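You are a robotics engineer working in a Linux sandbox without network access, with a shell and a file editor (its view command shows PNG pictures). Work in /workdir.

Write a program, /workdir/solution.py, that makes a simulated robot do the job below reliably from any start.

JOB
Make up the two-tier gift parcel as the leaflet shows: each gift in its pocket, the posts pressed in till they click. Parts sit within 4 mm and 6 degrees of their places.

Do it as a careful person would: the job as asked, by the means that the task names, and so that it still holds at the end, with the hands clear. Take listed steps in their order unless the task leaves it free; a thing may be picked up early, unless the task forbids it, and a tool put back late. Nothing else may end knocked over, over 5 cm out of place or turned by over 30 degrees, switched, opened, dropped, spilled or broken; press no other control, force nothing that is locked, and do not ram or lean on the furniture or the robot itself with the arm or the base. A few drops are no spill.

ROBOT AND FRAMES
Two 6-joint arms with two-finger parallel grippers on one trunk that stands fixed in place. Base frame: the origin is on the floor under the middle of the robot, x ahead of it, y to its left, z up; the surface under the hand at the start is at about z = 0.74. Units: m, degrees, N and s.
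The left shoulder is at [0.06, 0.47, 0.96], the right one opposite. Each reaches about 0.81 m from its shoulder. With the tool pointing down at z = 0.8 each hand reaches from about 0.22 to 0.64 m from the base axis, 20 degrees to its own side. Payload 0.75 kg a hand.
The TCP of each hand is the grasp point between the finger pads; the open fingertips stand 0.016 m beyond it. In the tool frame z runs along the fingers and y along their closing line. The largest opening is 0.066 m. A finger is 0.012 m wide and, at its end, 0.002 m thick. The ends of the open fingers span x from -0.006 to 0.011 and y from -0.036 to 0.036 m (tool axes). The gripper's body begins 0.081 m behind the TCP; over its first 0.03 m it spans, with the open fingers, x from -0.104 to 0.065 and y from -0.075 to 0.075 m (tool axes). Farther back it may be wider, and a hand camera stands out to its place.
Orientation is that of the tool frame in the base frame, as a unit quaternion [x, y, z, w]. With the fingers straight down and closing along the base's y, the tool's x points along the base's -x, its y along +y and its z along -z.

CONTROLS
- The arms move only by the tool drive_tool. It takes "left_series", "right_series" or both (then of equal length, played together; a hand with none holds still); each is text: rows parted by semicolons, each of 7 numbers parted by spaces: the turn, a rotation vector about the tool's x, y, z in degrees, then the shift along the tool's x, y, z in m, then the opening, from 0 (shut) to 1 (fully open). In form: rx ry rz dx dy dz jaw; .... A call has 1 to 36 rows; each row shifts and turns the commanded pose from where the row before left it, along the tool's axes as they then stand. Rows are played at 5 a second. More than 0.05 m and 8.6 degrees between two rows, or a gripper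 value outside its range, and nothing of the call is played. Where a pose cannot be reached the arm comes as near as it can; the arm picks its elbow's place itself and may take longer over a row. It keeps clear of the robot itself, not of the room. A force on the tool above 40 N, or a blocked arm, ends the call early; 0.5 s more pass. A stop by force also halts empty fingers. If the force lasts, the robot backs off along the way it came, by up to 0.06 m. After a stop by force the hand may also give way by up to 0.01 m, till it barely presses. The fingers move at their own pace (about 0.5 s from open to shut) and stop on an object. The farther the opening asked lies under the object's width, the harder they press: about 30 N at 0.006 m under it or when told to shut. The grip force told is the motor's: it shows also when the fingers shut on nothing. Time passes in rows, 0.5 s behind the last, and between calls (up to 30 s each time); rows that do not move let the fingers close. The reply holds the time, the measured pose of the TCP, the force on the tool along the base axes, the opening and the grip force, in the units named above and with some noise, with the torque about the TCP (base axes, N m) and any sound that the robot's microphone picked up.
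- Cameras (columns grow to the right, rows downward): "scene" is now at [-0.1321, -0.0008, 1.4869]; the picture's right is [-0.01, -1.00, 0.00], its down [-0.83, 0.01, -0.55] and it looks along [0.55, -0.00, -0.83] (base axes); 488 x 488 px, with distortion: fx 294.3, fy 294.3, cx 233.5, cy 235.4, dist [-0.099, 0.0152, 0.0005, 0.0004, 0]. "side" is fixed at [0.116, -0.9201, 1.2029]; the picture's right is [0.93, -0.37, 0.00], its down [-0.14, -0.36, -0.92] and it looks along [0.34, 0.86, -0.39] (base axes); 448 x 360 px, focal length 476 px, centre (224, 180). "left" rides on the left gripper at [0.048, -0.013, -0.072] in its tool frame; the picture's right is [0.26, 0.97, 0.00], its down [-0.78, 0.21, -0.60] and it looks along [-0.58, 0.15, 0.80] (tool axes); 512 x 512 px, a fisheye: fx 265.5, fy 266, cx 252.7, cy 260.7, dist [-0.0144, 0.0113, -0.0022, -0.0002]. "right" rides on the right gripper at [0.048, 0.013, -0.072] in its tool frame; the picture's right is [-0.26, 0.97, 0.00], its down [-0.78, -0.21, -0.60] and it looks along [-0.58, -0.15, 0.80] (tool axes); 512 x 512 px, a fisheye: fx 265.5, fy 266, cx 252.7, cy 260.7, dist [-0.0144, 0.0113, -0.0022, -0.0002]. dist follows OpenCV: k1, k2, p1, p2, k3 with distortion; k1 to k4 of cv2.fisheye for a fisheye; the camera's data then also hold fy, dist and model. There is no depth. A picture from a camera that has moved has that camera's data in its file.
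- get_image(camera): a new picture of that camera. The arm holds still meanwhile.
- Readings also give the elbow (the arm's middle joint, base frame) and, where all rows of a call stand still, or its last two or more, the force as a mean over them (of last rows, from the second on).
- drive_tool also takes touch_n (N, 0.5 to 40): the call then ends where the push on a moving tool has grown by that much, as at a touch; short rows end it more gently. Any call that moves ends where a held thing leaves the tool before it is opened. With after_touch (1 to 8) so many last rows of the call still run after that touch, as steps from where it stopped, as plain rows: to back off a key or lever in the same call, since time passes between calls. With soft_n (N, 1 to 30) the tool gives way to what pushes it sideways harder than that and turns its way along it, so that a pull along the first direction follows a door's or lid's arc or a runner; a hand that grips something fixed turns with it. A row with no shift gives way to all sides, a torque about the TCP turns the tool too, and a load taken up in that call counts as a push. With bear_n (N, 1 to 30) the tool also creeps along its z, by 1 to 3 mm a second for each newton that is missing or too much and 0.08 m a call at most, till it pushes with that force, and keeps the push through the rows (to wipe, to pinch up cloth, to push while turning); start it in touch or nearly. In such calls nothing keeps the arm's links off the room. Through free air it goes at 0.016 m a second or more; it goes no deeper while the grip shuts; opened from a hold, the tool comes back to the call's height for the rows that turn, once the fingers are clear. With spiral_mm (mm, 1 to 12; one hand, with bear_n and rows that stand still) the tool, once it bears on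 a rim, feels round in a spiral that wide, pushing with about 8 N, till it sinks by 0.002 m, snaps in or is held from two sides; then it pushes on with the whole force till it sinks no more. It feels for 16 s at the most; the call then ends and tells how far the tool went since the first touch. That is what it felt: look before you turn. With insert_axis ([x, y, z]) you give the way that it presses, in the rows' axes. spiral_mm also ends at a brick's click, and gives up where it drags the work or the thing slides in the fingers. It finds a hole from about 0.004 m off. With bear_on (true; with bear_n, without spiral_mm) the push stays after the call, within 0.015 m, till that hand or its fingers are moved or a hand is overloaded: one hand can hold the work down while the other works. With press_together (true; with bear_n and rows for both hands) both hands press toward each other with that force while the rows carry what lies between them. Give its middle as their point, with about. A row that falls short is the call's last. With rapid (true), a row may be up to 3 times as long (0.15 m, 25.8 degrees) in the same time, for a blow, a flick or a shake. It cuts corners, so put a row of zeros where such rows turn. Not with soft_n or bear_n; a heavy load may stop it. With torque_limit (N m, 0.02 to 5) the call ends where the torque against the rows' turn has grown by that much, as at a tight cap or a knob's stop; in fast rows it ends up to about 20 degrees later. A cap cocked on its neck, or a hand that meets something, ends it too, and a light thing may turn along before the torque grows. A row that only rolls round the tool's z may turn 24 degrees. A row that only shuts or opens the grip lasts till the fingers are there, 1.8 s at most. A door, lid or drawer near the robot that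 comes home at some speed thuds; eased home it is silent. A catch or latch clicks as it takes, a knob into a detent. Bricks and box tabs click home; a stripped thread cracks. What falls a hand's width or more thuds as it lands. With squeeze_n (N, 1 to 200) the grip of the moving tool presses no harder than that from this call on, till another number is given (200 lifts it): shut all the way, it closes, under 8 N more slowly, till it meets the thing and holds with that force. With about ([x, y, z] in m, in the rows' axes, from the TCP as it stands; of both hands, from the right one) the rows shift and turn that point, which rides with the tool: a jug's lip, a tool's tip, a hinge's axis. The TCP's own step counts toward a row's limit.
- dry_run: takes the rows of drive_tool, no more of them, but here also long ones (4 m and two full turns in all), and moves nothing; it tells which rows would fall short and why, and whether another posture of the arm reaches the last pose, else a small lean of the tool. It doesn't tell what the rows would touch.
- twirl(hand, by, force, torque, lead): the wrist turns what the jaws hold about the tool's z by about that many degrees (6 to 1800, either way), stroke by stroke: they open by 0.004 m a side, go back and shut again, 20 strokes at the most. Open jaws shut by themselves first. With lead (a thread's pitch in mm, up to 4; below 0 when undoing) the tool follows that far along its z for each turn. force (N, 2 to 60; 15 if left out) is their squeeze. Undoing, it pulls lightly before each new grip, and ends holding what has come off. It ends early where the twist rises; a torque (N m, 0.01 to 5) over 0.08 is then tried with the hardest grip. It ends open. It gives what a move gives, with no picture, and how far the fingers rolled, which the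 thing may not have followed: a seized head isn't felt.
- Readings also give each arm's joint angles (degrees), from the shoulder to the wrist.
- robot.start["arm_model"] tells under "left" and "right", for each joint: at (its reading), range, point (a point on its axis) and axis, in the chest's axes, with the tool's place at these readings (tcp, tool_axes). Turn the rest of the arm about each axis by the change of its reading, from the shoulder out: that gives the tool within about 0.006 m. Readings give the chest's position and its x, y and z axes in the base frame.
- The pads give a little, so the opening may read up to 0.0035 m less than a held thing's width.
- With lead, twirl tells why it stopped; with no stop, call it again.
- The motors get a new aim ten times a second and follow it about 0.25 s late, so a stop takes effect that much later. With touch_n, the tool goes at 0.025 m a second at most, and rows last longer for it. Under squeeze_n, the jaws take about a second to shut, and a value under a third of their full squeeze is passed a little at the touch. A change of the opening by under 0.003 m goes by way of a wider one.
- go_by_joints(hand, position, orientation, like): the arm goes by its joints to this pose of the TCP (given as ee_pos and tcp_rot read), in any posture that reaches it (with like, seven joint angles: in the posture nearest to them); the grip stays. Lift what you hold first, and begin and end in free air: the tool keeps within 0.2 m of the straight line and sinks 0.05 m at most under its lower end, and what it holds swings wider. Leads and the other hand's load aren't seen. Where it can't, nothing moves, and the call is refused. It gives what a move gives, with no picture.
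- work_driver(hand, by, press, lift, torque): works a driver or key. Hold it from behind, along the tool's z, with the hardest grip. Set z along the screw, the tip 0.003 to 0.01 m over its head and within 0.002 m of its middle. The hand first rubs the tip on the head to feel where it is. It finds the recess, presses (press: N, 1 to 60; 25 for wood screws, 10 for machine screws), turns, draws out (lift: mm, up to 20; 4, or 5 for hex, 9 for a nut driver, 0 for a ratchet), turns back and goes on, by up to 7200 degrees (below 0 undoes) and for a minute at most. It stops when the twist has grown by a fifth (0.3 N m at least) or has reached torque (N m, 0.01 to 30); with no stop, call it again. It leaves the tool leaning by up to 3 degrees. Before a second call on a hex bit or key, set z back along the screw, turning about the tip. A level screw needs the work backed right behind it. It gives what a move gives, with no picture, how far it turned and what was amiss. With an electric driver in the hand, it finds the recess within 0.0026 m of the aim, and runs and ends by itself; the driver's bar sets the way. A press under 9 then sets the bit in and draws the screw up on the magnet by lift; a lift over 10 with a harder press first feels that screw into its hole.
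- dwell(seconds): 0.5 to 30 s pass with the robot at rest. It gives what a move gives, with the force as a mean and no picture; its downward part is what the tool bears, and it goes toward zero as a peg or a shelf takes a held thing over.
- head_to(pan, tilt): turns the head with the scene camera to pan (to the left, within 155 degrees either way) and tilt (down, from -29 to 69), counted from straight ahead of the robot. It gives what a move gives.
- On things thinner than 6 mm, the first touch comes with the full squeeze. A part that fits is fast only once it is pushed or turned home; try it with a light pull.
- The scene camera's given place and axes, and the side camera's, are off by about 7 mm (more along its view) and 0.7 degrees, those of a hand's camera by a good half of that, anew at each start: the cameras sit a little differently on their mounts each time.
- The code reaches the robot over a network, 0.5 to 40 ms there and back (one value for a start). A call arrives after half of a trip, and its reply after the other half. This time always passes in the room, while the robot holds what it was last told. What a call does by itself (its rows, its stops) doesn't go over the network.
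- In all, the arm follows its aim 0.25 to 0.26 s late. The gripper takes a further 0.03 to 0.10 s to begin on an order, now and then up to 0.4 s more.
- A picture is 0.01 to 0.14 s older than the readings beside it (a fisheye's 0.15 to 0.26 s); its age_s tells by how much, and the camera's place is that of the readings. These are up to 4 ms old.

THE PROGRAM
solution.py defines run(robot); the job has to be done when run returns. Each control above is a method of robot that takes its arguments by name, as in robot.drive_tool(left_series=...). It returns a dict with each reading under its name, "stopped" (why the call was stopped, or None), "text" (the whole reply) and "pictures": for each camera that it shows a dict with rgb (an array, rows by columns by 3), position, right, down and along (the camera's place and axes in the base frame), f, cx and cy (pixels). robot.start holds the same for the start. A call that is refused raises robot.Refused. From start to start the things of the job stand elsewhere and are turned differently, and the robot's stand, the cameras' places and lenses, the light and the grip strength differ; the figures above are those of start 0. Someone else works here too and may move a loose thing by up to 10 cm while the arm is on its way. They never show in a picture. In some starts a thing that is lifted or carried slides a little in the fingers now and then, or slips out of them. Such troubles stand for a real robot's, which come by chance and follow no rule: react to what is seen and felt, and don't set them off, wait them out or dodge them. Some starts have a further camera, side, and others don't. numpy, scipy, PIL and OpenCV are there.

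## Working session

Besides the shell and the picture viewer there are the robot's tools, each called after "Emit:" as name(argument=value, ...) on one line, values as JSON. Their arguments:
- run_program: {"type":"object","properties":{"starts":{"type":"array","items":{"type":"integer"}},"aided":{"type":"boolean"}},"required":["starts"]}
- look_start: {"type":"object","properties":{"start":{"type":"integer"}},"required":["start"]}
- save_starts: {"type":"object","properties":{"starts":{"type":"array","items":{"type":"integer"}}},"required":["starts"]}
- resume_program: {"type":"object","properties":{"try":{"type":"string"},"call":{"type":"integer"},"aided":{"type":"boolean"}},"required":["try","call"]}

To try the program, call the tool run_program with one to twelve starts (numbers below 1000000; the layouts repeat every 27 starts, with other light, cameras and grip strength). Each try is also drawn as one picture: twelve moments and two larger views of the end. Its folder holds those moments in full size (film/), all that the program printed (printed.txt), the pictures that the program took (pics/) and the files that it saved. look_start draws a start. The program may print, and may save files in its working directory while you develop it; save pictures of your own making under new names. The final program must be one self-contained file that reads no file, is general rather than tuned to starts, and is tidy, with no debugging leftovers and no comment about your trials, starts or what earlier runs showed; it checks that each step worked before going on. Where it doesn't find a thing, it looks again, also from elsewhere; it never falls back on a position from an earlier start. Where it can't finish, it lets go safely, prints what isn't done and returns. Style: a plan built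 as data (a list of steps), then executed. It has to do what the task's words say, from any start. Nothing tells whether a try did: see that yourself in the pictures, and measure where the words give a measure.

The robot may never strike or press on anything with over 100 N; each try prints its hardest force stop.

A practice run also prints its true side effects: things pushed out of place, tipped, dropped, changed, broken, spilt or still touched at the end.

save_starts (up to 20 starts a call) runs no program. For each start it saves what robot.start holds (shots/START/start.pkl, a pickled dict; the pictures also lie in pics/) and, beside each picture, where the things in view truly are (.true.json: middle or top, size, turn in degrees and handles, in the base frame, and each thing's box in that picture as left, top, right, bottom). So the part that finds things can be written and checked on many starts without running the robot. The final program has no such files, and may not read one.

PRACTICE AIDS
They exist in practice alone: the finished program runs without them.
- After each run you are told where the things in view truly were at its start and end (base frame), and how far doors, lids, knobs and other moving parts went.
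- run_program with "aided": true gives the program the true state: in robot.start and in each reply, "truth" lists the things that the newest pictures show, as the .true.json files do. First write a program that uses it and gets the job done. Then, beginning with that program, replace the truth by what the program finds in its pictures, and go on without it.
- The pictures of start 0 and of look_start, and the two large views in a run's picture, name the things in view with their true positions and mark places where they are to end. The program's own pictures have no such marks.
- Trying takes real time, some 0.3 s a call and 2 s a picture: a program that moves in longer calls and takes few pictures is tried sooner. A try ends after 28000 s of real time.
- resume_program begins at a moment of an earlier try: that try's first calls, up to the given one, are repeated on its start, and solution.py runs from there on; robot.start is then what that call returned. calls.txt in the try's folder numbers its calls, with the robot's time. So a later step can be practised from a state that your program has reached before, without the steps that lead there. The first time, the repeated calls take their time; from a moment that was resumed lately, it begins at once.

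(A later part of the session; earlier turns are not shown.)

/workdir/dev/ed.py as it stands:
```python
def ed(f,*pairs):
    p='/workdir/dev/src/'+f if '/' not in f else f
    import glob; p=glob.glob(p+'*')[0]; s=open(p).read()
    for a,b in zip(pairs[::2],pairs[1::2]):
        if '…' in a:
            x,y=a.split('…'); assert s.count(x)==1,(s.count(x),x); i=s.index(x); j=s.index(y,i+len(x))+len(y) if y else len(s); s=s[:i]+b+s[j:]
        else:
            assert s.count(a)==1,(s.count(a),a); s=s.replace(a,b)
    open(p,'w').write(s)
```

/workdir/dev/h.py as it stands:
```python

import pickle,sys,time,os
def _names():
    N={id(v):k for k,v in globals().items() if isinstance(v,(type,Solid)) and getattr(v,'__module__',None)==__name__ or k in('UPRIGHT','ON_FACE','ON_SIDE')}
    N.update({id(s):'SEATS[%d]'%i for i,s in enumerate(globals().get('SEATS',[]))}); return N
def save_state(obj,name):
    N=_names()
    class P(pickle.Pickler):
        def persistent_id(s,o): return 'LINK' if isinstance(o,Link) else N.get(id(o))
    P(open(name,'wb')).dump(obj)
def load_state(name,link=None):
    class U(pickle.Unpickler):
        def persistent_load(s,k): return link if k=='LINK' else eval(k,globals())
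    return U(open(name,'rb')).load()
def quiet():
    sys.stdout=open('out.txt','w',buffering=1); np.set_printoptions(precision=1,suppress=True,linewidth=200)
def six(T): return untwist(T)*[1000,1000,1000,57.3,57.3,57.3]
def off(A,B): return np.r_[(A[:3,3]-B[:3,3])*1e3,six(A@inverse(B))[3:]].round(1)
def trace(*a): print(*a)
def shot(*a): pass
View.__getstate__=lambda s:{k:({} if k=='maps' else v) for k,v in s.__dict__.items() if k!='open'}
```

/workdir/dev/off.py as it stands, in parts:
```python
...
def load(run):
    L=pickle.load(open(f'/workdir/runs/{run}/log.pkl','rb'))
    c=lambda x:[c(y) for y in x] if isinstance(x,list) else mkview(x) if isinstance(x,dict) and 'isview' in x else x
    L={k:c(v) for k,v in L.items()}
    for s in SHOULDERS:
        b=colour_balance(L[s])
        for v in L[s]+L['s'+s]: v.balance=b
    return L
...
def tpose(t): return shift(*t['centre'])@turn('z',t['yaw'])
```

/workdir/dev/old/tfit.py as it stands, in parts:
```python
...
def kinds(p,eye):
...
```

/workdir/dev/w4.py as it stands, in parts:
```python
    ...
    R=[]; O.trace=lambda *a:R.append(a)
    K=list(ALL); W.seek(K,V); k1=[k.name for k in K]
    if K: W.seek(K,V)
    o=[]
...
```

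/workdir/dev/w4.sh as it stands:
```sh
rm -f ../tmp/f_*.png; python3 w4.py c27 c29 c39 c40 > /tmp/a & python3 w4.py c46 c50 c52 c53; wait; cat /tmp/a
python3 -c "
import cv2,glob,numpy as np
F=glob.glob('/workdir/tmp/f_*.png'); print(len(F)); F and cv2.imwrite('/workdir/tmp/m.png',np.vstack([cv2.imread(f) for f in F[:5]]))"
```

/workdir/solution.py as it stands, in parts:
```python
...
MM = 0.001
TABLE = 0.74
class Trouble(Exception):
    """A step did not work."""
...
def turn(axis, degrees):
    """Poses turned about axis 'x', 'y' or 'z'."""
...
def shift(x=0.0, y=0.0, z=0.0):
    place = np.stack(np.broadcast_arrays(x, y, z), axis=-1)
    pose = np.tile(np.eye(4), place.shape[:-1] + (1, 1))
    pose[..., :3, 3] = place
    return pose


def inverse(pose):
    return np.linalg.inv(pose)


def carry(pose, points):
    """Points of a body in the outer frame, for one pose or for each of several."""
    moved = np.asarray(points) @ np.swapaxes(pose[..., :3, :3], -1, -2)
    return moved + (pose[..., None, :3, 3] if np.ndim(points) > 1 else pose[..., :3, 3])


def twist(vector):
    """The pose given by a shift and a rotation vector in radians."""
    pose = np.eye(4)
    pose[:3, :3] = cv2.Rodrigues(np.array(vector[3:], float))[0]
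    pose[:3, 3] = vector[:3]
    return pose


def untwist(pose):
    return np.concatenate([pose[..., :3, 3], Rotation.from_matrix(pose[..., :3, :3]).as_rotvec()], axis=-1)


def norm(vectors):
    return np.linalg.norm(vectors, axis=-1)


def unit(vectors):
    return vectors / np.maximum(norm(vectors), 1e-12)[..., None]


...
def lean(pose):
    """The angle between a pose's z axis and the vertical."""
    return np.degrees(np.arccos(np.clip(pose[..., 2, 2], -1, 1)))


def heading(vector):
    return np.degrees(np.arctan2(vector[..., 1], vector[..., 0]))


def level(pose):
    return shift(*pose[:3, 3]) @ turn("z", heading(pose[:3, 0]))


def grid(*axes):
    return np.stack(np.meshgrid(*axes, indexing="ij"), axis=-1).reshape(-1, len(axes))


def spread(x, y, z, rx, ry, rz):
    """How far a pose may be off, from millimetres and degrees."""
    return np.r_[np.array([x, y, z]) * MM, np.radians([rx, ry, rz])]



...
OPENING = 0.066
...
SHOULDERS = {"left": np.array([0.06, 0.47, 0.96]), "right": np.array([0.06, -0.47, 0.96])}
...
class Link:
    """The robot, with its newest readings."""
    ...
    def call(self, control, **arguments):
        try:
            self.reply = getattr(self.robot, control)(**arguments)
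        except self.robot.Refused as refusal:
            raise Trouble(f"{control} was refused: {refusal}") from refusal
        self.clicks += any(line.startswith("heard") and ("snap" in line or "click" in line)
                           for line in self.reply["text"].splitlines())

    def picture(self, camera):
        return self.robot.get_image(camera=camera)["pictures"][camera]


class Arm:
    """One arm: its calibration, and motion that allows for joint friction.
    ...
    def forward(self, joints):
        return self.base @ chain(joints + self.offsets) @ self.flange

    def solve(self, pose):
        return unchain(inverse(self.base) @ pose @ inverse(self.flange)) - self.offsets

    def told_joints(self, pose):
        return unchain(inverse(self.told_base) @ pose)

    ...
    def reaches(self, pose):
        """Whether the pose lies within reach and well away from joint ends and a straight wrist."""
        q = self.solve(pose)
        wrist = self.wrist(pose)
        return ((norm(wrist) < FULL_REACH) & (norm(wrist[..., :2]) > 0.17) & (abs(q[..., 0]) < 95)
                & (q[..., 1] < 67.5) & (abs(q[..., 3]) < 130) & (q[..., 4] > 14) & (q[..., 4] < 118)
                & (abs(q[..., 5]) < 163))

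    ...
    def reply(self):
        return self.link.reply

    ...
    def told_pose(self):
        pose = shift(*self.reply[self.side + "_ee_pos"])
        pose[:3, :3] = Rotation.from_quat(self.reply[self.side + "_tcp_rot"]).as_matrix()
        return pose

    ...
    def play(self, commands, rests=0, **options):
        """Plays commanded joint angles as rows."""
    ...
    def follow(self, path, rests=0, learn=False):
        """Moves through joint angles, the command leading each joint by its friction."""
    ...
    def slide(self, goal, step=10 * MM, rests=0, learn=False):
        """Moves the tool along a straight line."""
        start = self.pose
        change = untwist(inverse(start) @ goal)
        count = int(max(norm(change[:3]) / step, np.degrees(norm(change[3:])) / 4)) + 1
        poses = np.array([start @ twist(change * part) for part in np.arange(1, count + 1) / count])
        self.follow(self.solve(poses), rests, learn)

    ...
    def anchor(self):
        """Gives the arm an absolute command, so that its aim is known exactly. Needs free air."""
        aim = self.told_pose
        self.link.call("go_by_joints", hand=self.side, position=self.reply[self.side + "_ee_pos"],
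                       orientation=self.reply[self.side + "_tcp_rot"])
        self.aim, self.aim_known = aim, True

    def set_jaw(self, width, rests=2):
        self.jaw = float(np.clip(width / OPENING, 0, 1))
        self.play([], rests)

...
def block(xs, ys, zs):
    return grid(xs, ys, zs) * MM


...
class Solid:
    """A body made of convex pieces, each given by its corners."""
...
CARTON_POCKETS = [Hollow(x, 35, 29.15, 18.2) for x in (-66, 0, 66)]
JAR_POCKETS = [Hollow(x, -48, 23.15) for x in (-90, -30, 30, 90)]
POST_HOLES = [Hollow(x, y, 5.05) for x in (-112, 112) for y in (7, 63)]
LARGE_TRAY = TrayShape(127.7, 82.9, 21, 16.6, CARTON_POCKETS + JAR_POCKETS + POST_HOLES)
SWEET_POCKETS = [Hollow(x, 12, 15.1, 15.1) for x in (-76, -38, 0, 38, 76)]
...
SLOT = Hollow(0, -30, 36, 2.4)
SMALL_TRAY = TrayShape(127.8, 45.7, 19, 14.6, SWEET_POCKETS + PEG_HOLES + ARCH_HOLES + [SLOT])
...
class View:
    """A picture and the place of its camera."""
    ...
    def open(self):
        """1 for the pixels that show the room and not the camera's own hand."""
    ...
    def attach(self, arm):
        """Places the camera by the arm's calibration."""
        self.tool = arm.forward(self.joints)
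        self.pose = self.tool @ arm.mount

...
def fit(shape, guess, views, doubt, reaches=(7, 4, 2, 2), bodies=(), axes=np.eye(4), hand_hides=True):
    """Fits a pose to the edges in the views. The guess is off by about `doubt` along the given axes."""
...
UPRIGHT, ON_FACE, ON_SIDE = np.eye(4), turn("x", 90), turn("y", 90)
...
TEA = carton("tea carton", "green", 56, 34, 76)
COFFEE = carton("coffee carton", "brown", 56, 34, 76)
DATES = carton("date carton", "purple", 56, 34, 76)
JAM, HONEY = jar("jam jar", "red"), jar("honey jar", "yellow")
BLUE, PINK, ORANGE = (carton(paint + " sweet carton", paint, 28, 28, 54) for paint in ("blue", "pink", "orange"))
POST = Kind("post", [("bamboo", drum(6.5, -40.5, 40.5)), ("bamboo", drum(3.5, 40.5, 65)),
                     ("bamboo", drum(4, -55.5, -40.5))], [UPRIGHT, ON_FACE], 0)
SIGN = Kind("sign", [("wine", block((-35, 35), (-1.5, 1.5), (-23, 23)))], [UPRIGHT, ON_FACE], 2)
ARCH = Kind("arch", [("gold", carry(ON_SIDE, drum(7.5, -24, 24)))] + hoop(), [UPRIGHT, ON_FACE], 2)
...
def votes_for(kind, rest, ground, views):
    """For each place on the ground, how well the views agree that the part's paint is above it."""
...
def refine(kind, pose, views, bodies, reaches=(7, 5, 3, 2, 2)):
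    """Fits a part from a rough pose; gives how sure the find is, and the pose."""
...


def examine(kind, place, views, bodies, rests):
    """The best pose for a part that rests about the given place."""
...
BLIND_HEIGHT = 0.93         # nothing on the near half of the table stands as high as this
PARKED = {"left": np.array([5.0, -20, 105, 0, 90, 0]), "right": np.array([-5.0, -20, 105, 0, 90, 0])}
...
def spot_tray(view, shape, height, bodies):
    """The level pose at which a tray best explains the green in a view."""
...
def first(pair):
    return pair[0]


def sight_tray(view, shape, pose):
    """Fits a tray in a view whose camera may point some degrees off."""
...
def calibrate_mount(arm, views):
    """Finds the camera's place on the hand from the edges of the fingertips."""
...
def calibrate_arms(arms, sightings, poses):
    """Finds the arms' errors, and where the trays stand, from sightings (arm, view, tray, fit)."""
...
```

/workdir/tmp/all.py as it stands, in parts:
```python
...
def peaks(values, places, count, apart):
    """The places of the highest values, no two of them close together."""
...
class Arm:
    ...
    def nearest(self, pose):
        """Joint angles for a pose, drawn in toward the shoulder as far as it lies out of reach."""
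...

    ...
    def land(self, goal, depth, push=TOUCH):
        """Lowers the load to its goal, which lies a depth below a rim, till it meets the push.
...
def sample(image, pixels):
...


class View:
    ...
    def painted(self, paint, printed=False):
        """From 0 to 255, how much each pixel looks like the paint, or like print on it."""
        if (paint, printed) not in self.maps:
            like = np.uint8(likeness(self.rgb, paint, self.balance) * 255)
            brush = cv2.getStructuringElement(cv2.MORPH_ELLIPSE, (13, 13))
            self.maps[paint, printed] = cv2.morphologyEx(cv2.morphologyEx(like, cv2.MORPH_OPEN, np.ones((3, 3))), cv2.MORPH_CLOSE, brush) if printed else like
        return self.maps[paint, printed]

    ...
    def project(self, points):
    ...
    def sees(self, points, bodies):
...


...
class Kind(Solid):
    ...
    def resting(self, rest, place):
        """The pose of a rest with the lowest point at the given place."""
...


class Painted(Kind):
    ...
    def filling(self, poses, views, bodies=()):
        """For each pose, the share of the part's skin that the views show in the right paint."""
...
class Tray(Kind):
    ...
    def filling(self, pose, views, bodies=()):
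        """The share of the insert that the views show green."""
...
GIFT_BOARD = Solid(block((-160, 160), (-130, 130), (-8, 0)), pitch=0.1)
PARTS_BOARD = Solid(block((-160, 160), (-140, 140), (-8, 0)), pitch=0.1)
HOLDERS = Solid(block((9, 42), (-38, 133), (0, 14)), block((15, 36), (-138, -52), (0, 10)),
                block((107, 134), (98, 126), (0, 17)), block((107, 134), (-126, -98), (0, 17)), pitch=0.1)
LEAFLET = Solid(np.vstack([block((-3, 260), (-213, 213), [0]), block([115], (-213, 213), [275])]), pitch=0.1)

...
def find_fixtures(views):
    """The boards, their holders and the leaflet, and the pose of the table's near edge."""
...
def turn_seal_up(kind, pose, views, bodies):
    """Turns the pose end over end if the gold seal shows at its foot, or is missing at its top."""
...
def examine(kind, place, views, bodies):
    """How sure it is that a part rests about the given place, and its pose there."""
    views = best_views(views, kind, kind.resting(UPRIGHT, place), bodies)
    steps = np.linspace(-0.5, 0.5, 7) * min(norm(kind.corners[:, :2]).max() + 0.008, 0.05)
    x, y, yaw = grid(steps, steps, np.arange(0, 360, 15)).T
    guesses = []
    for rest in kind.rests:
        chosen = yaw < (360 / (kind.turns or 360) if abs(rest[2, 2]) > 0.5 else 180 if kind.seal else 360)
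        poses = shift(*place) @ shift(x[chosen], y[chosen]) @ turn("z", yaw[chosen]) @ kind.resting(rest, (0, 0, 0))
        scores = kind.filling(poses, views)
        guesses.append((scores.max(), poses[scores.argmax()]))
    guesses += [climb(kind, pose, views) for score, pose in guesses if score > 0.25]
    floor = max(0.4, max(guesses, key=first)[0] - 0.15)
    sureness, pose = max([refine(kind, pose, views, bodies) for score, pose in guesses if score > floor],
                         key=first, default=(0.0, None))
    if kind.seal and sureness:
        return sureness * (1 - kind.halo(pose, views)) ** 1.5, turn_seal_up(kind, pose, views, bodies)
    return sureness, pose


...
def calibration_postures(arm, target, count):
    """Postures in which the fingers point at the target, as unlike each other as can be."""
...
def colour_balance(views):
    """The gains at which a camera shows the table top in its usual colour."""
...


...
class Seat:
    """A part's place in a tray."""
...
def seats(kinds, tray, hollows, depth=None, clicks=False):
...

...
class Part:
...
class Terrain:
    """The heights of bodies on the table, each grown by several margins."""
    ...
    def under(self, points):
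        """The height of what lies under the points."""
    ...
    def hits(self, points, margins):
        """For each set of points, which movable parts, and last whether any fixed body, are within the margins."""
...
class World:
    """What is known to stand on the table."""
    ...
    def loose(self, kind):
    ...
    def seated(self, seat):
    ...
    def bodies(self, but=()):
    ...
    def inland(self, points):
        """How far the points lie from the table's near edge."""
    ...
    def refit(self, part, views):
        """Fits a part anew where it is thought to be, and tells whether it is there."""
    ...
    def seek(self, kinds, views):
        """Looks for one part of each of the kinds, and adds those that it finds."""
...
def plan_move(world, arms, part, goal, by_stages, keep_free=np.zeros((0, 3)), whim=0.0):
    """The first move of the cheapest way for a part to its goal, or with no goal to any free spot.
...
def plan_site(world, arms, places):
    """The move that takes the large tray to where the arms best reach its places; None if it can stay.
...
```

```bash
cd /workdir/dev
python3 - <<'E'
from ed import ed
ed('h_','    def seek(self, kinds, views):…','''    def seek(self, kinds, views, least):
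        """Looks for a part of each of the kinds and strikes off those found; gives the best doubtful pose for the others."""
        ground = grid(MAP_XS[::2], MAP_YS[::2], [0.0]).reshape(len(MAP_XS[::2]), -1, 3)
        ground[..., 2] = Terrain([body for body in self.bodies() if body[0] not in (HOLDERS, LEAFLET)]).under(ground)
        reach = np.min([norm((ground - shoulder)[..., :2]) for shoulder in SHOULDERS.values()], axis=0)
        off_leaflet = LEAFLET.distance(carry(inverse(self.fixtures[LEAFLET]), ground + [0, 0, 0.02])) > 0
        possible, screens, finds = (reach < 0.82) & (self.inland(ground) > 0) & off_leaflet, self.screens(), []
        for kind in dict.fromkeys(kinds):
            votes = np.max([votes_for(kind, rest, ground, views) for rest in kind.rests[:2]], axis=0)
            likely = possible & (votes > max(0.05, 0.4 * votes[possible].max()))
            places = peaks(votes[likely], ground[likely], kinds.count(kind) + 3, min(kind.radius, 0.04))
            places += [carry(self.fixtures[HOLDERS], place) for place in HOLDER_PLACES.get(kind, ())]
            finds += [(*examine(kind, place, views, screens), kind) for place in places]
        doubtful = {}
        for sureness, pose, kind in sorted(finds, key=first, reverse=True):
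            if sureness and kind in kinds and self.has_room(kind, pose):
                trace('  find',kind.name,'%.2f'%sureness,pose[:3,3]*1e3,'lean %.0f'%lean(pose),'+' if sureness > least else '')  #D
                if sureness > least:
                    self.parts.append(Part(kind, pose))
                    kinds.remove(kind)
                else:
                    doubtful.setdefault(kind, pose)
        return list(doubtful.values())

    def has_room(self, kind, pose):
        """Whether a part could be at the pose without lying inside something known."""
        points = carry(pose, kind.skin)
        inside = [solid.distance(carry(inverse(place), points)) < -MM for solid, place in self.bodies() if solid is not HOLDERS]
        return np.any([points[:, 2] < TABLE - 4 * MM, *inside], axis=0).mean() < 0.15
''')
ed('g_','LEAFLET = Solid','''HOLDER_PLACES = {POST: block([25], (-22, 24, 70, 116), [0]), SIGN: block([25], [-95], [0]), ARCH: block([120], [0], [0])}
LEAFLET = Solid''','''    guesses += [climb(kind, pose, views) for score, pose in guesses if score > 0.25]
''','''    guesses = [climb(kind, pose, views) if score > 0.25 else (score, pose) for score, pose in guesses]
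''')
ed('e_','(13, 13)','(19, 19)')
ed('/workdir/dev/w4.py','W.seek(K,V); k1','W.seek(K,V,.45); k1','if K: W.seek(K,V)','if K: W.seek(K,V,.3)')
E
cat > src/j_packer.py <<'E'

# ---------------------------------------------------------------- the work

UNKNOWN = Solid(block((150, 900), (-750, 750), (0, 120)), pitch=1.0), shift(z=TABLE)      # where a lost part may be
SURVEY = {"left": [(0.33, 0.02), (0.58, 0.02), (0.66, 0.25), (0.48, 0.22), (0.33, 0.25), (0.36, 0.48), (0.52, 0.48), (0.68, 0.46)],
          "right": [(0.5, -0.45), (0.52, -0.25), (0.58, -0.05), (0.36, -0.05)]}


class Lost(Trouble):
    """A thing is not where it was thought to be."""


class Packer:
    """The skills from which the plan is made."""

    def __init__(self, robot):
        self.link, self.world = Link(robot), World()
        self.arms = [Arm(self.link, side) for side in SHOULDERS]
        self.whim = 0.0     # grows with each failure, so that another grasp is tried

    # ------------------------------------------------------------ going and looking

    def swing(self, arm, joints):
        """Goes to joint angles high above the table, before anything on it is known."""
        poses = arm.forward(np.linspace(arm.joints, joints, int(abs(joints - arm.joints).max() / 7) + 3)[1:])
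        arm.follow(arm.nearest(shift(z=np.maximum(BLIND_HEIGHT - poses[:, 2, 3], 0)) @ poses), rests=2)

    def rise(self, arm, joints, height):
        """The way straight up from joint angles to a height."""
        pose = arm.forward(joints)
        climb = max(height - pose[2, 3], 0)
        return arm.nearest(shift(z=np.linspace(0, climb, int(climb / 0.025) + 2)) @ pose)

    def travel(self, arm, joints, more=()):
        """Goes to joint angles: up, across as low as is clear, and down."""
        for other in self.arms:
            if other is not arm and abs(other.joints - PARKED[other.side]).max() > 8 and joints is not PARKED[arm.side]:
                self.park(other, more)
        terrain = Terrain([*self.world.bodies([arm.load]), *more])
        for height in np.arange(0.78, 1.16, 0.02):
            up, down = self.rise(arm, arm.joints, height), self.rise(arm, joints, height)[::-1]
            across = np.linspace(up[-1], down[0], 3 * int(abs((up[-1] - down[0]) / [4, 4, 5, 7, 7, 8]).max()) + 4)
            if not terrain.hits(arm.skin(across, arm.width), 3).any():
                return arm.follow(np.r_[up[1:], across[::3], down], rests=2)
        raise Trouble(f"the {arm.side} arm finds no clear way")

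    def park(self, arm, more=()):
        self.travel(arm, PARKED[arm.side], more)

    def look(self, arm):
        return View(self.link.picture(arm.side), arm)

    def look_at(self, arm, target, bearing=0):
        """A view of a point, as nearly as can be from the given side of the arm."""
        terrain, screens = Terrain([*self.world.bodies(), UNKNOWN]), self.world.screens()
        aside, rise, distance, roll = grid(range(-75, 76, 15), range(30, 81, 10), (0.25, 0.29, 0.35, 0.42), (-30, 0, 30)).T
        cameras = (shift(*target) @ turn("z", heading(target - arm.shoulder) + aside) @ turn("y", 90 + rise)
                   @ turn("z", 90 + roll) @ shift(z=-distance) @ turn("x", -18))
        tools = cameras @ inverse(arm.mount)
        costs = abs(aside - bearing) / 30 + abs(rise - 55) / 15 + 20 * distance + abs(roll) / 60
        for index in np.argsort(costs)[arm.reaches(tools)[np.argsort(costs)]]:
            skin = arm.skin(arm.solve(tools[[index]]), OPENING)
            if not terrain.hits(skin, 3).any() and (self.world.fixtures or skin[..., 0].max() < BLIND_REACH):
                self.travel(arm, arm.solve(tools[index]), [UNKNOWN])
                return [self.look(arm)]
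        return []

    def nearest_arm(self, pose):
        return min(self.arms, key=lambda arm: norm(arm.shoulder - pose[:3, 3]))

    # ------------------------------------------------------------ getting to know the table

    def calibrate(self):
        """Finds the trays, and from many views of them the errors of the arms and their cameras."""
        for arm in self.arms:
            arm.anchor()
            self.swing(arm, PARKED[arm.side])
        self.link.call("head_to", pan=0, tilt=48)
        scene, poses, sightings = View(self.link.picture("scene")), {}, []
        for tray, ground in (LARGE_TRAY, TABLE), (SMALL_TRAY, TABLE + BOARD):
            poses[tray] = spot_tray(scene, tray, ground + tray.foot, list(poses.items()))
        left, right = self.arms
        for arm, counts in (right, {SMALL_TRAY: 4, LARGE_TRAY: 6}), (left, {LARGE_TRAY: 8}):
            views = []
            for tray, count in counts.items():
                for joints in calibration_postures(arm, poses[tray][:3, 3], count):
                    self.swing(arm, joints)
                    views.append(self.look(arm))
                    found = sight_tray(views[-1], tray, poses[tray])
                    if found.quality > 0.5:
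                        sightings.append((arm, views[-1], tray, found))
            calibrate_mount(arm, views)
            arm.balance = colour_balance(views)
            if arm is right:
                self.swing(arm, PARKED[arm.side])
        poses, result = calibrate_arms(self.arms, sightings, poses)
        trace('  calibrated',len(sightings),'rms %.2f'%np.sqrt((result.fun**2).mean()),*[a.offsets for a in self.arms])  #D
        self.world.parts = [Part(tray, pose) for tray, pose in poses.items()]
        for arm, view, _, _ in sightings:
            view.attach(arm)
        self.survey([view for _, view, _, _ in sightings])

    def survey(self, views=()):
        """Looks over the whole table, checks the known parts and seeks the others."""
        world, views = self.world, list(views)
        for arm in self.arms:
            for place in SURVEY[arm.side]:
                views += self.look_at(arm, np.r_[place, TABLE + 0.02])
        world.fixtures, world.edge = find_fixtures(views)
        keep('survey',views)  #D
        for part in list(world.parts):
            if not part.seat and not world.refit(part, views):
                world.parts.remove(part)
        wanted = [seat.kind for seat in SEATS if seat.kind is not SMALL_TRAY]
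        for part in world.parts:
            if part.kind in wanted:
                wanted.remove(part.kind)
        world.seek(wanted, views, 1.5 * SURE)
        for pose, bearing in itertools.product(world.seek(wanted, views, 1.2 * SURE), (-50, 0, 50)):
            views += self.look_at(self.nearest_arm(pose), pose[:3, 3], bearing)
        world.seek(wanted, views, 0.75 * SURE)
        trace('  still wanted',[k.name for k in wanted])  #D

    # ------------------------------------------------------------ handling

    def pick(self, move):
        """Looks at the part from above, grasps it and lifts it."""
        arm, part, grasp, world = move.arm, move.part, move.grasp, self.world
        terrain, tool = Terrain(world.bodies()), part.pose @ grasp.pose
        hovers = arm.nearest(shift(z=np.arange(0.055, 0.25, 0.01)) @ tool)
        arm.set_jaw(OPENING, rests=0)
        self.travel(arm, hovers[terrain.hits(arm.skin(hovers, OPENING), 3)[:, -1].argmin()])
        arm.anchor()
        views = [self.look(arm)]
        if not world.refit(part, views):
            raise Lost(f"the {part.kind.name} has moved")
        if part.kind is LARGE_TRAY:
            part.pose = level(part.pose)
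        tool = part.pose @ grasp.pose
        above = shift(*(LIFT * unit(np.cross(np.cross(tool[:3, 1], [0, 0, 1]), tool[:3, 1])))) @ tool
        arm.set_jaw(grasp.opening, rests=int(grasp.opening < OPENING))
        arm.slide(above, tool, step=7 * MM, rests=1, learn=True)
        trace('  at grasp',off(arm.pose,tool),'F',arm.push)  #D
        arm.set_jaw(0)
        trace('  closed %.1f of %.1f'%(arm.width*1e3,grasp.width*1e3),off(arm.pose,tool))  #D
        if not max(grasp.width - 5.5 * MM, 0.7 * MM) < arm.width < grasp.width + 3 * MM:
            raise Lost(f"the fingers missed the {part.kind.name}")
        astray = untwist(inverse(tool) @ arm.pose) * [1, 0, 1, 0, 1, 0]
        arm.load, part.host, part.local = part, arm, inverse(grasp.pose @ twist(astray))

    def lift(self, arm, height=LIFT):
        arm.slide(shift(z=height) @ arm.pose, step=5 * MM, rests=1)

    def check_grip(self, arm, view):
        """Fits the held part anew, as it may have slid in the fingers."""
        part = arm.load
        sureness, pose = refine(part.kind, part.pose, [view], self.world.screens([part]), spread(4, 0.4, 4, 0.7, 5, 0.7),
                                (14, 10, 7, 4, 3, 2), arm.pose)
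        trace('  in hand %.2f'%sureness,six(inverse(arm.pose)@pose@inverse(part.local)),'w %.1f'%(arm.width*1e3)); shot(view,'hand %s %.2f'%(part.kind.name,sureness),(part.kind,pose),(part.kind,part.pose))  #D
        if sureness > 0.5 * SURE:
            part.pose = pose

    def release(self, arm, opening, host=None, seat=None):
        """Lets go and draws the hand up."""
        arm.load.attach(host, seat)
        arm.load = None
        arm.set_jaw(opening)
        arm.slide(shift(z=2 * LIFT) @ arm.pose, step=8 * MM, rests=2)
        arm.anchor()

    def hover(self, arm, goal, depth):
        """Brings the load over its goal, and checks how it is held."""
        self.travel(arm, arm.nearest(shift(z=depth + LIFT) @ goal @ inverse(arm.load.local)))
        view = self.look(arm)
        self.check_grip(arm, view)
        return view

    def set_down(self, move):
        arm, part, goal = move.arm, move.part, move.way[-1]
        self.pick(move)
        self.lift(arm)
        self.hover(arm, goal, 0.0)
        short = arm.land(goal, 0.0)
        trace('  set down, short %.1f'%(short*1e3))  #D
        self.release(arm, move.grasp.opening)
        if not self.world.refit(part, [self.look(arm)]):
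            raise Lost(f"the {part.kind.name} did not stay where it was put")

    def insert(self, move, seat):
        arm, part, world = move.arm, move.part, self.world
        tray = world.tray(seat.tray)
        local = inverse(tray.pose) @ move.way[-1]
        self.pick(move)
        self.lift(arm)
        for attempt in range(5):
            view = self.hover(arm, tray.pose @ local, seat.depth)
            height = tray.pose[2, 3]
            if not world.refit(tray, [view]):
                trace('  TRAY NOT SEEN')  #D
            goal = tray.pose @ local
            tray.pose = shift(z=height - tray.pose[2, 3]) @ level(tray.pose)
            clicks = self.link.clicks
            short = arm.land(goal, seat.depth)
            trace('  LANDED',part.kind.name,'short %.1f'%(short*1e3),off(part.pose,goal))  #D
            if short > seat.depth - 5 * MM:
                arm.play([], 5, bear_n=4, spiral_mm=5, insert_axis=list(-arm.told_pose[2, :3]))
                short = part.pose[2, 3] - goal[2, 3]
                trace('  SPIRAL short %.1f'%(short*1e3),off(part.pose,goal),arm.reply['stopped'],arm.push)  #D
            if short < seat.depth - 5 * MM:
                break
            self.lift(arm)
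            arm.anchor()
        else:
            raise Trouble(f"the {part.kind.name} does not go in")
        while seat.clicks and self.link.clicks == clicks and arm.push < 14:
            arm.play(arm.told_joints(arm.aim) + [0, 0.3, 0.13, 0, 0, 0])
            trace('  press',off(part.pose,goal),arm.push,self.link.clicks-clicks)  #D
        self.release(arm, move.grasp.opening, tray, seat)
        part.local = local
        view = self.look(arm)
        world.refit(part, [view])
        part.local = local

    def clear_way(self, move, depth=0):
        """Sets aside one gift that stands in the way of a move, or in the way of that."""
        aside = plan_move(self.world, self.arms, move.blockers[0], None, True, move.swept, self.whim)
        if not aside or depth > 3:
            raise Trouble(f"the {move.blockers[0].kind.name} is in the way")
        trace_move(aside,'aside')  #D
        if aside.blockers:
            self.clear_way(replace(aside, swept=np.r_[aside.swept, move.swept]), depth + 1)
        else:
            self.set_down(aside)

    # ------------------------------------------------------------ the steps

    def site_tray(self):
        """Sets the large tray down where both arms reach its places well."""
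        places = [("left" if seat.kind in GIFTS else "right",
                   (seat.local if seat.tray is LARGE_TRAY else UPPER_TIER.local @ seat.local)[:3, 3]) for seat in SEATS]
        for _ in range(8):
            move = plan_site(self.world, self.arms, places)
            if move: trace_move(move,'site')  #D
            if not move or not move.blockers:
                break
            self.clear_way(move)
        if move and not move.blockers:
            arm, tray = move.arm, move.part
            self.pick(move)
            way = [shift(z=20 * MM) @ pose @ inverse(tray.local) for pose in (tray.pose, *move.way)]
            arm.slide(way[0], step=3 * MM, rests=1)
            trace('  lifted',off(arm.pose,way[0]),arm.lead)  #D
            arm.slide(*way[1:], step=6 * MM, swivel=3, rests=2)
            trace('  carried',off(arm.pose,way[-1]),arm.lead)  #D
            self.check_grip(arm, self.look(arm))
            arm.land(move.way[-1], 0.0, TOUCH + 2)
            self.release(arm, move.grasp.opening)
            tray.pose = shift(z=move.way[-1][2, 3] - tray.pose[2, 3]) @ level(tray.pose)
            if not self.world.refit(tray, [self.look(arm)]):
                raise Lost("the large tray did not stay where it was put")
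            tray.pose = shift(z=move.way[-1][2, 3] - tray.pose[2, 3]) @ level(tray.pose)

    def fill(self, seat):
        """Brings a part of the right kind to its seat."""
        world = self.world
        for _ in range(8):
            goal, parts = world.tray(seat.tray).pose @ seat.local, world.loose(seat.kind)
            if not parts:
                raise Lost(f"no {seat.kind.name} is found")
            for by_stages in False, True:
                moves = [plan_move(world, self.arms, part, goal, by_stages, whim=self.whim) for part in parts]
                move = min(filter(None, moves), key=lambda each: each.cost, default=None)
                if move and move.cost < 2 * MOVE_COST + 1:
                    break
            if not move:
                raise Trouble(f"no way is found to bring the {seat.kind.name} to its place")
            trace_move(move,'fill')  #D
            if move.blockers:
                self.clear_way(move)
            elif norm(move.way[-1][:3, 3] - goal[:3, 3]) > MM:
                self.set_down(move)
            else:
                return self.insert(move, seat)
        raise Trouble(f"the {seat.kind.name} does not get nearer to its place")

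    def fill_all(self, seats):
        """Fills seats, the farthest from the arm that brings their parts first."""
        shoulder = SHOULDERS["left" if seats[0].kind in GIFTS else "right"]
        tray = self.world.tray(seats[0].tray)
        for seat in sorted(seats, key=lambda each: -norm((tray.pose @ each.local)[:3, 3] - shoulder)):
            if not self.world.seated(seat):
                checkpoint(self,seat.kind.name)  #D
                self.fill(seat)


# ---------------------------------------------------------------- the plan

CARTONS = seats((TEA, COFFEE, DATES), LARGE_TRAY, CARTON_POCKETS)
JARS = seats((JAM, HONEY, JAM, HONEY), LARGE_TRAY, JAR_POCKETS)
POSTS = seats([POST] * 4, LARGE_TRAY, POST_HOLES, depth=14 * MM, clicks=True)
UPPER_TIER = Seat(SMALL_TRAY, LARGE_TRAY, shift(0, 35 * MM, 78.5 * MM + SMALL_TRAY.foot), 24.5 * MM)
SWEETS = seats((BLUE, PINK, ORANGE, PINK, BLUE), SMALL_TRAY, SWEET_POCKETS)
GREETING = seats([SIGN], SMALL_TRAY, [SLOT])
HANDLE = seats([ARCH], SMALL_TRAY, [SMALL_TRAY.insert])
SEATS = CARTONS + JARS + POSTS + [UPPER_TIER] + SWEETS + GREETING + HANDLE

PLAN = [
    ("find the parts", Packer.calibrate),
    ("set the large tray within reach", Packer.site_tray),
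    ("put the cartons in the back row", Packer.fill_all, CARTONS),
    ("put the jars in the front row", Packer.fill_all, JARS),
    ("press the posts in till they click", Packer.fill_all, POSTS),
    ("set the small tray on the posts", Packer.fill_all, [UPPER_TIER]),
    ("put the sweets in the small tray", Packer.fill_all, SWEETS),
    ("stand the sign in its slot", Packer.fill_all, GREETING),
    ("set the arch in its holes", Packer.fill_all, HANDLE),
]
E
python3 - <<'E'
from ed import ed
ed('g_','reaches=(7, 5, 3, 2, 2)):','reaches=(7, 5, 3, 2, 2), axes=UPRIGHT):','found = fit(kind, pose, views, doubt, reaches, bodies)','found = fit(kind, pose, views, doubt, reaches, bodies, axes)')
E
cat >> h.py <<'E'
def keep(*a): pass
def checkpoint(*a): pass
def trace_move(m,tag):
    T=[m.part.pose@m.grasp.pose,m.way[-1]@m.grasp.pose]
    trace(' %s %s %s cost %.1f w%.0f'%(tag.upper(),m.part.kind.name,m.arm.side,m.cost,m.grasp.width*1e3),*['(%.0f %.0f l%.0f y%.0f) tilt %.0f'%(*(P[:2,3]*1e3),lean(P),heading(P[:3,0]),180-lean(t)) for P,t in zip((m.part.pose,m.way[-1]),T)],[b.kind.name for b in m.blockers] or '')
E
cat > dbg.py <<'E'

SHOTS=[0]; CALLS=[0]; PACKER=[None]
def shot(view,text,*items):
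    SHOTS[0]+=1; os.makedirs('shots',exist_ok=True); W=PACKER[0].world
    save_state((view,text,items,W.screens()),'shots/%03d.pkl'%SHOTS[0]); print('     shot',SHOTS[0])
def keep(name,obj): save_state(obj,'%s_%d.pkl'%(name,CALLS[0]))
def checkpoint(p,tag):
    os.makedirs('cp',exist_ok=True); save_state(p,'cp/%d.pkl'%CALLS[0]); open('cp/index','a').write('%d %r %r\n'%(CALLS[0],p.link.reply['t'],tuple(p.link.reply['left_ee_pos'])))
    print('== CP',CALLS[0],tag,'t',p.link.reply['t'],'cpu %.0f'%time.process_time(),time.strftime('%T'))
class Counting:
    def __init__(s,r): s.r=r; s.start=r.start; s.Refused=r.Refused
    def __getattr__(s,n):
        def f(**k):
            CALLS[0]+=1; o=getattr(s.r,n)(**k)
            for l in o['text'].splitlines():
                if l.startswith('heard'): print('     ',l)
            if n=='get_image': open('cp_t','a').write('%d %r\n'%(CALLS[0],o.get('t')))
            return o
        return f
def run(robot):
    import glob,traceback
    quiet(); robot=Counting(robot); plan=PLAN
    if robot.start['t']>0:
        st=os.getcwd().split('_start')[-1]; tr,n=RESUME[int(st)]; CALLS[0]=n
        p=load_state('/workdir/runs/%s_start%s/cp/%d.pkl'%(tr,st,n),Link(robot)); plan=PLAN[1 if not any(q.seat for q in p.world.parts) else 2:]
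    else: p=Packer(robot)
    PACKER[0]=p
    try: execute(p,plan[:STOP-len(PLAN) or None])
    except Exception: traceback.print_exc(file=sys.stdout)
    checkpoint(p,'end')
if 'execute' not in globals():
  def execute(p,plan):
    for words,skill,*args in plan:
        checkpoint(p,words); skill(p,*args)
E
cat > mk.sh <<'E'
# usage: mk.sh STOP RESUME
cd /workdir/dev; (echo "import os; os.environ['OMP_NUM_THREADS']=os.environ['OPENBLAS_NUM_THREADS']='1'"; cat src/*.py h.py dbg.py; echo "STOP=${1:-9}; RESUME={$2}"; [ -n "$3" ] && cat $3) > ../solution.py; python3 -m py_compile ../solution.py
E
sh w4.sh
```

```text
c46 24s miss ['jam jar'] [] ['jam jar/small jam jar [ 1.  2. -0.] t6/0']
   low [('blue s', '0.66'), ('pink s', '0.64'), ('honey ', '0.57'), ('honey ', '0.54'), ('jam ja', '0.48'), ('jam ja', '0.39')] rej []
c50 32s miss ['coffee carton', 'jam jar', 'honey jar', 'blue sweet carton', 'pink sweet carton'] ['coffee carton', 'honey jar'] ['blue sweet carton/sweet carton [-3.  1. -3.] t0/0']
   low [('jam ja', '0.57'), ('honey ', '0.49'), ('arch', '0.46'), ('blue s', '0.75'), ('pink s', '0.53'), ('jam ja', '0.40')] rej [('coffee', '0.25'), ('coffee', '0.25'), ('coffee', '0.25'), ('honey ', '0.24'), ('pink s', '0.22')]
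c52 27s miss ['coffee carton', 'date carton', 'jam jar', 'blue sweet carton'] [] ['jam jar/small jam jar [ 0. -2.  0.] t6/0', 'date carton/date carton [12.  9. -1.] t179/0']
   low [('jam ja', '0.48'), ('honey ', '0.45'), ('blue s', '0.53'), ('jam ja', '0.48'), ('coffee', '0.42'), ('date c', '0.36')] rej []
c53 23s miss ['honey jar'] [] []
   low [('arch', '0.64'), ('orange', '0.62'), ('jam ja', '0.48'), ('honey ', '0.46'), ('jam ja', '0.46'), ('honey ', '0.48')] rej []
c27 28s miss ['coffee carton', 'blue sweet carton', 'orange sweet carton'] ['coffee carton', 'blue sweet carton'] ['tea carton/tea carton [-3.  1. -1.] t1/0', 'pink sweet carton/sweet carton [-4.  1. -0.] t2/0', 'orange sweet carton/sweet carton [-5.  0. -3.] t87/90']
   low [('blue s', '0.59'), ('honey ', '0.54'), ('arch', '0.53'), ('jam ja', '0.51'), ('jam ja', '0.46'), ('orange', '0.69')] rej [('blue s', '0.21'), ('coffee', '0.21'), ('coffee', '0.21'), ('blue s', '0.20'), ('blue s', '0.16')]
c29 27s miss ['coffee carton', 'jam jar', 'jam jar', 'blue sweet carton', 'orange sweet carton'] ['blue sweet carton'] ['pink sweet carton/sweet carton [ 3.  2. -2.] t1/0']
   low [('blue s', '0.54'), ('honey ', '0.50'), ('coffee', '0.54'), ('jam ja', '0.46'), ('orange', '0.46'), ('jam ja', '0.38')] rej [('blue s', '0.22'), ('jam ja', '0.10'), ('blue s', '0.09'), ('blue s', '0.24'), ('blue s', '0.09')]
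c39 27s miss ['coffee carton', 'jam jar', 'jam jar', 'blue sweet carton', 'blue sweet carton'] ['coffee carton', 'blue sweet carton'] []
   low [('honey ', '0.59'), ('pink s', '0.57'), ('honey ', '0.50'), ('blue s', '0.60'), ('jam ja', '0.42'), ('jam ja', '0.39')] rej [('coffee', '0.17'), ('coffee', '0.17'), ('jam ja', '0.17'), ('blue s', '0.16'), ('blue s', '0.13')]
c40 26s miss ['coffee carton', 'date carton'] [] ['blue sweet carton/sweet carton [ 3.  1. -3.] t90/90', 'date carton/date carton [14. -4. -1.] t180/0', 'coffee carton/coffee carton [-13.  -5.  -2.] t89/90']
   low [('blue s', '0.50'), ('jam ja', '0.50'), ('pink s', '0.50'), ('honey ', '0.48'), ('date c', '0.33'), ('coffee', '0.30')] rej [('coffee', '0.05')]
10
```

```bash
cd /workdir/dev
python3 - <<'E'
from ed import ed
ed('f_','''        skin = np.random.default_rng(0).permutation(np.flatnonzero(exposed))[:90]…self.paints[self.piece[skin]]
''','''        self.probes = np.random.default_rng(0).permutation(np.flatnonzero(exposed))[:90]
        edge, outward, share = self.points[self.probes], outward[self.probes], np.linspace(0, 1, len(self.probes))[:, None]
        self.skin = edge - outward * (2 * MM + 0.15 * np.ptp(self.corners, axis=0).min() * share)
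        self.halo = edge + outward * (3 * MM + 9 * MM * share)
''','''    def filling(self, poses, views, bodies=()):
        """For each pose…        return np.mean(shares)
''','''    def filling(self, poses, views, bodies=()):
        """For each pose, the share of the part that the views show in its paint, less that of its surroundings."""
        points, shown, total = np.array([carry(poses, self.skin), carry(poses, self.halo)]), 0, 1.0
        sides = [side[self.probes] @ np.swapaxes(poses[..., :3, :3], -1, -2) for side in (self.one_side, self.other_side)]
        for view in views:
            pixels, sight = view.project(points), unit(view.eye - points[0])
            one, other = ((sight * side).sum(-1) for side in sides)
            front = np.maximum(one, other) > -0.3 * (not self.seal)
            weights = [front, front & (np.minimum(one, other) < 0.3 * (not self.seal))] * sample(view.open, pixels)
            if bodies:
                weights = weights * view.sees(points, bodies)
            like = sample(view.painted(self.paints[0], bool(self.seal)), pixels)
            for paint in set(self.paints) - {self.paints[0]}:
                like[0] = np.maximum(like[0], sample(view.painted(paint), pixels[0]) * (self.paints[self.piece[self.probes]] == paint))
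            shown, total = shown + (like * weights).sum(-1) / 255, total + weights.sum(-1)
        inside, around = shown / total
        return inside - 0.8 * around
''')
ed('g_','''    if kind.seal and sureness:…    return sureness, pose
''','''    return sureness, turn_seal_up(kind, pose, views, bodies) if kind.seal and sureness else pose
''','np.ptp(kind.corners, axis=0).min() /','np.median(np.ptp(kind.pieces[0], axis=0)) /','if score > 0.25 else','if score > 0.15 else','floor = max(0.4,','floor = max(0.3,')
ed('h_','max(0.05, 0.4 * votes','max(0.02, 0.25 * votes','kinds.count(kind) + 3, min(kind.radius, 0.04))','kinds.count(kind) + 5, 0.035)','if sureness and kind in','if sureness > 0 and kind in')
E
sh w4.sh
```

```text
c46 34s miss ['jam jar'] [] []
   low [('post', '0.60'), ('honey ', '0.59'), ('post', '0.54'), ('honey ', '0.54'), ('jam ja', '0.49'), ('jam ja', '0.41')] rej []
c50 52s miss ['coffee carton', 'jam jar', 'honey jar', 'blue sweet carton', 'arch'] ['coffee carton'] ['jam jar/small jam jar [-0.  1. -2.] t4/0', 'pink sweet carton/sweet carton [-1.  0. -5.] t3/0', 'blue sweet carton/sweet carton [-3.  1. -3.] t0/0']
   low [('honey ', '0.46'), ('pink s', '0.45'), ('blue s', '0.81'), ('honey ', '0.40'), ('jam ja', '0.37'), ('arch', '0.32')] rej [('blue s', '0.34'), ('blue s', '0.31'), ('coffee', '0.26'), ('coffee', '0.20'), ('blue s', '0.20')]
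c52 45s miss ['coffee carton', 'jam jar', 'honey jar', 'blue sweet carton'] [] ['jam jar/small jam jar [-0. -2.  0.] t6/0']
   low [('pink s', '0.50'), ('jam ja', '0.49'), ('blue s', '0.55'), ('coffee', '0.51'), ('honey ', '0.48'), ('jam ja', '0.47')] rej [('blue s', '0.32'), ('blue s', '0.27'), ('blue s', '0.26'), ('blue s', '0.17'), ('blue s', '0.14')]
c53 40s miss ['jam jar', 'honey jar'] [] []
   low [('post', '0.63'), ('post', '0.61'), ('jam ja', '0.49'), ('honey ', '0.46'), ('jam ja', '0.49'), ('honey ', '0.47')] rej []
c27 33s miss ['orange sweet carton'] [] ['tea carton/tea carton [-4.  1. -1.] t1/0', 'pink sweet carton/sweet carton [-4.  1. -0.] t2/0', 'coffee carton/coffee carton [-3.  2. -1.] t1/0', 'orange sweet carton/sweet carton [-5.  1. -2.] t86/90']
   low [('coffee', '0.57'), ('jam ja', '0.53'), ('honey ', '0.53'), ('blue s', '0.46'), ('jam ja', '0.46'), ('orange', '0.65')] rej []
c29 42s miss ['coffee carton', 'jam jar', 'jam jar', 'blue sweet carton'] [] ['pink sweet carton/sweet carton [ 3.  1. -2.] t1/0', 'blue sweet carton/sweet carton [ 2. -1. -2.] t67/50']
   low [('honey ', '0.50'), ('orange', '0.48'), ('coffee', '0.66'), ('jam ja', '0.50'), ('jam ja', '0.43'), ('blue s', '0.39')] rej [('blue s', '0.31'), ('blue s', '0.28'), ('blue s', '0.19'), ('blue s', '0.17'), ('coffee', '0.16')]
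c39 46s miss ['coffee carton', 'jam jar', 'jam jar', 'blue sweet carton'] [] ['pink sweet carton/sweet carton [ 1.  1. -2.] t4/0', 'blue sweet carton/greeting sign [ 270. -221.   -2.] t66/0']
   low [('blue s', '0.53'), ('honey ', '0.49'), ('coffee', '0.54'), ('jam ja', '0.45'), ('jam ja', '0.38'), ('blue s', '0.30')] rej [('blue s', '0.35'), ('blue s', '0.24'), ('blue s', '0.21'), ('blue s', '0.17'), ('jam ja', '0.09')]
c40 40s miss ['coffee carton'] [] ['blue sweet carton/sweet carton [ 3.  1. -3.] t90/90', 'coffee carton/coffee carton [ 1.  0. -5.] t98/90']
   low [('blue s', '0.55'), ('honey ', '0.52'), ('pink s', '0.51'), ('honey ', '0.49'), ('jam ja', '0.48'), ('coffee', '0.50')] rej []
2
```

View /workdir/tmp/m.png

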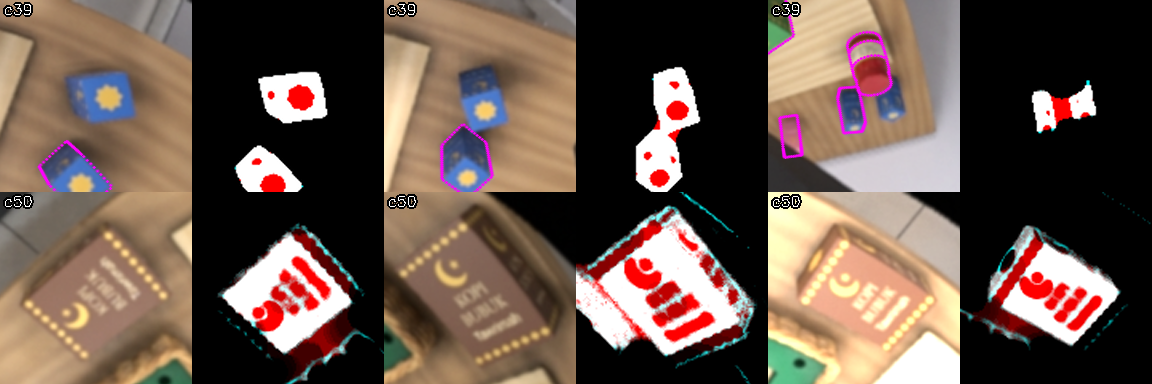

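```bash
cd /workdir/dev
python3 - <<'E'
from ed import ed
ed('h_','''        reach = np.min([norm((ground - shoulder)[..., :2]) for shoulder in SHOULDERS.values()], axis=0)
''','''        left, right = (norm((ground - shoulder)[..., :2]) for shoulder in SHOULDERS.values())
''','(reach < 0.82) &','((left < 0.88) | (right < 0.62)) &')
E
cat > p1.py <<'E'
from off import *
import off as O
sys.path.insert(0,'/workdir/tmp'); import truth
class R:
    Refused=KeyError
    def __init__(s,n): s.start=pickle.load(open(f'/workdir/shots/{n}/start.pkl','rb'))
LOG=[]
class P(Packer):
    def set_down(s,m): m.part.pose=m.way[-1]
    def insert(s,m,seat): m.part.pose=m.way[-1]; m.part.attach(s.world.tray(seat.tray),seat)
    def pick(s,m): m.part.pose=m.way[-1]; raise StopIteration
def tm(m,tag):
    T=[m.part.pose@m.grasp.pose,m.way[-1]@m.grasp.pose]
    if tag=='site': LOG.append('site(%.0f %.0f %.0f c%.1f b%d %s t%.0f)'%(*m.way[-1][:2,3]*1e3,heading(m.way[-1][:3,0]),m.cost,len(m.blockers),m.arm.side[0],180-lean(T[0])))
    elif m.cost>4.6 or tag=='aside' or 'v' in sys.argv: LOG.append('%s%s:%s%.1f[%.0f,%.0f]%s'%('-'*(tag=='aside'),m.part.kind.name[:3],m.arm.side[0].upper(),m.cost,*(180-lean(t) for t in T),'b'*len(m.blockers)))
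O.trace_move=tm
def mk(n):
    p=P(R(n)); W=p.world; T=truth.load(n); a=[t for t in T if 'arch' in t['name']][0]
    B=shift(*a['centre'][:2],.748)@turn('z',a['yaw']+90)@shift(-.12); bx,by=round(B[0,3]+.12,2)-.12,round(B[1,3]*20)/20
    W.fixtures={GIFT_BOARD:shift(bx,by+.604,.748),PARTS_BOARD:B,HOLDERS:B,LEAFLET:shift(bx+.227,by+.29,.74)}; W.edge=shift(bx-.2,0,.74)
    sw=[BLUE,PINK,ORANGE,PINK,BLUE]
    for t in T:
        n_=t['name']; k=sw.pop() if 'sweet' in n_ else next((k for w,k in(('large',LARGE_TRAY),('small rattan',SMALL_TRAY),('tea',TEA),('coffee',COFFEE),('date',DATES),('jam',JAM),('honey',HONEY),('sign',SIGN),('arch',ARCH)) if w in n_),None)
        if not k: continue
        X=tpose(t)
        if t['tilt']>30: X=X@turn('x',t['tilt'])
        if isinstance(k,Tray) or k is ARCH: X[2,3]=k.foot+(.74 if k is LARGE_TRAY else .748)
        W.parts.append(Part(k,X))
    W.parts+=[Part(POST,B@POST.resting(UPRIGHT,q)) for q in HOLDER_PLACES[POST]]
    return p
def sim(p,n):
    LOG.clear(); t0=time.time()
    for w,skill,*args in PLAN[1:]:
        try: skill(p,*args)
        except StopIteration: pass
        except Trouble as e: LOG.append('!!!'+str(e))
    print(n,'%.0fs'%(time.time()-t0),*LOG,flush=True)
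if __name__=='__main__':
  for n in [int(a) for a in sys.argv[1:] if a!='v']: sim(mk(n),n)
E
timeout 550 python3 p1.py 10 v
```

```text
10 4s site(335 -18 -90 c3.2 b0 l t6) dat:L3.4[18,18] cof:L3.2[0,0] tea:L4.1[36,36] hon:L3.7[12,12] jam:L3.6[6,6] hon:L3.6[6,6] jam:L3.6[6,6] pos:R3.6[24,24] pos:R3.4[18,18] pos:R3.2[0,0] pos:R3.2[0,0] sma:R3.6[0,0] blu:L4.2[24,24] pin:L3.8[18,18] ora:L3.8[18,18] pin:R4.6[30,30] blu:L3.6[0,0] sig:R4.9[0,0] arc:R3.2[0,0]
```

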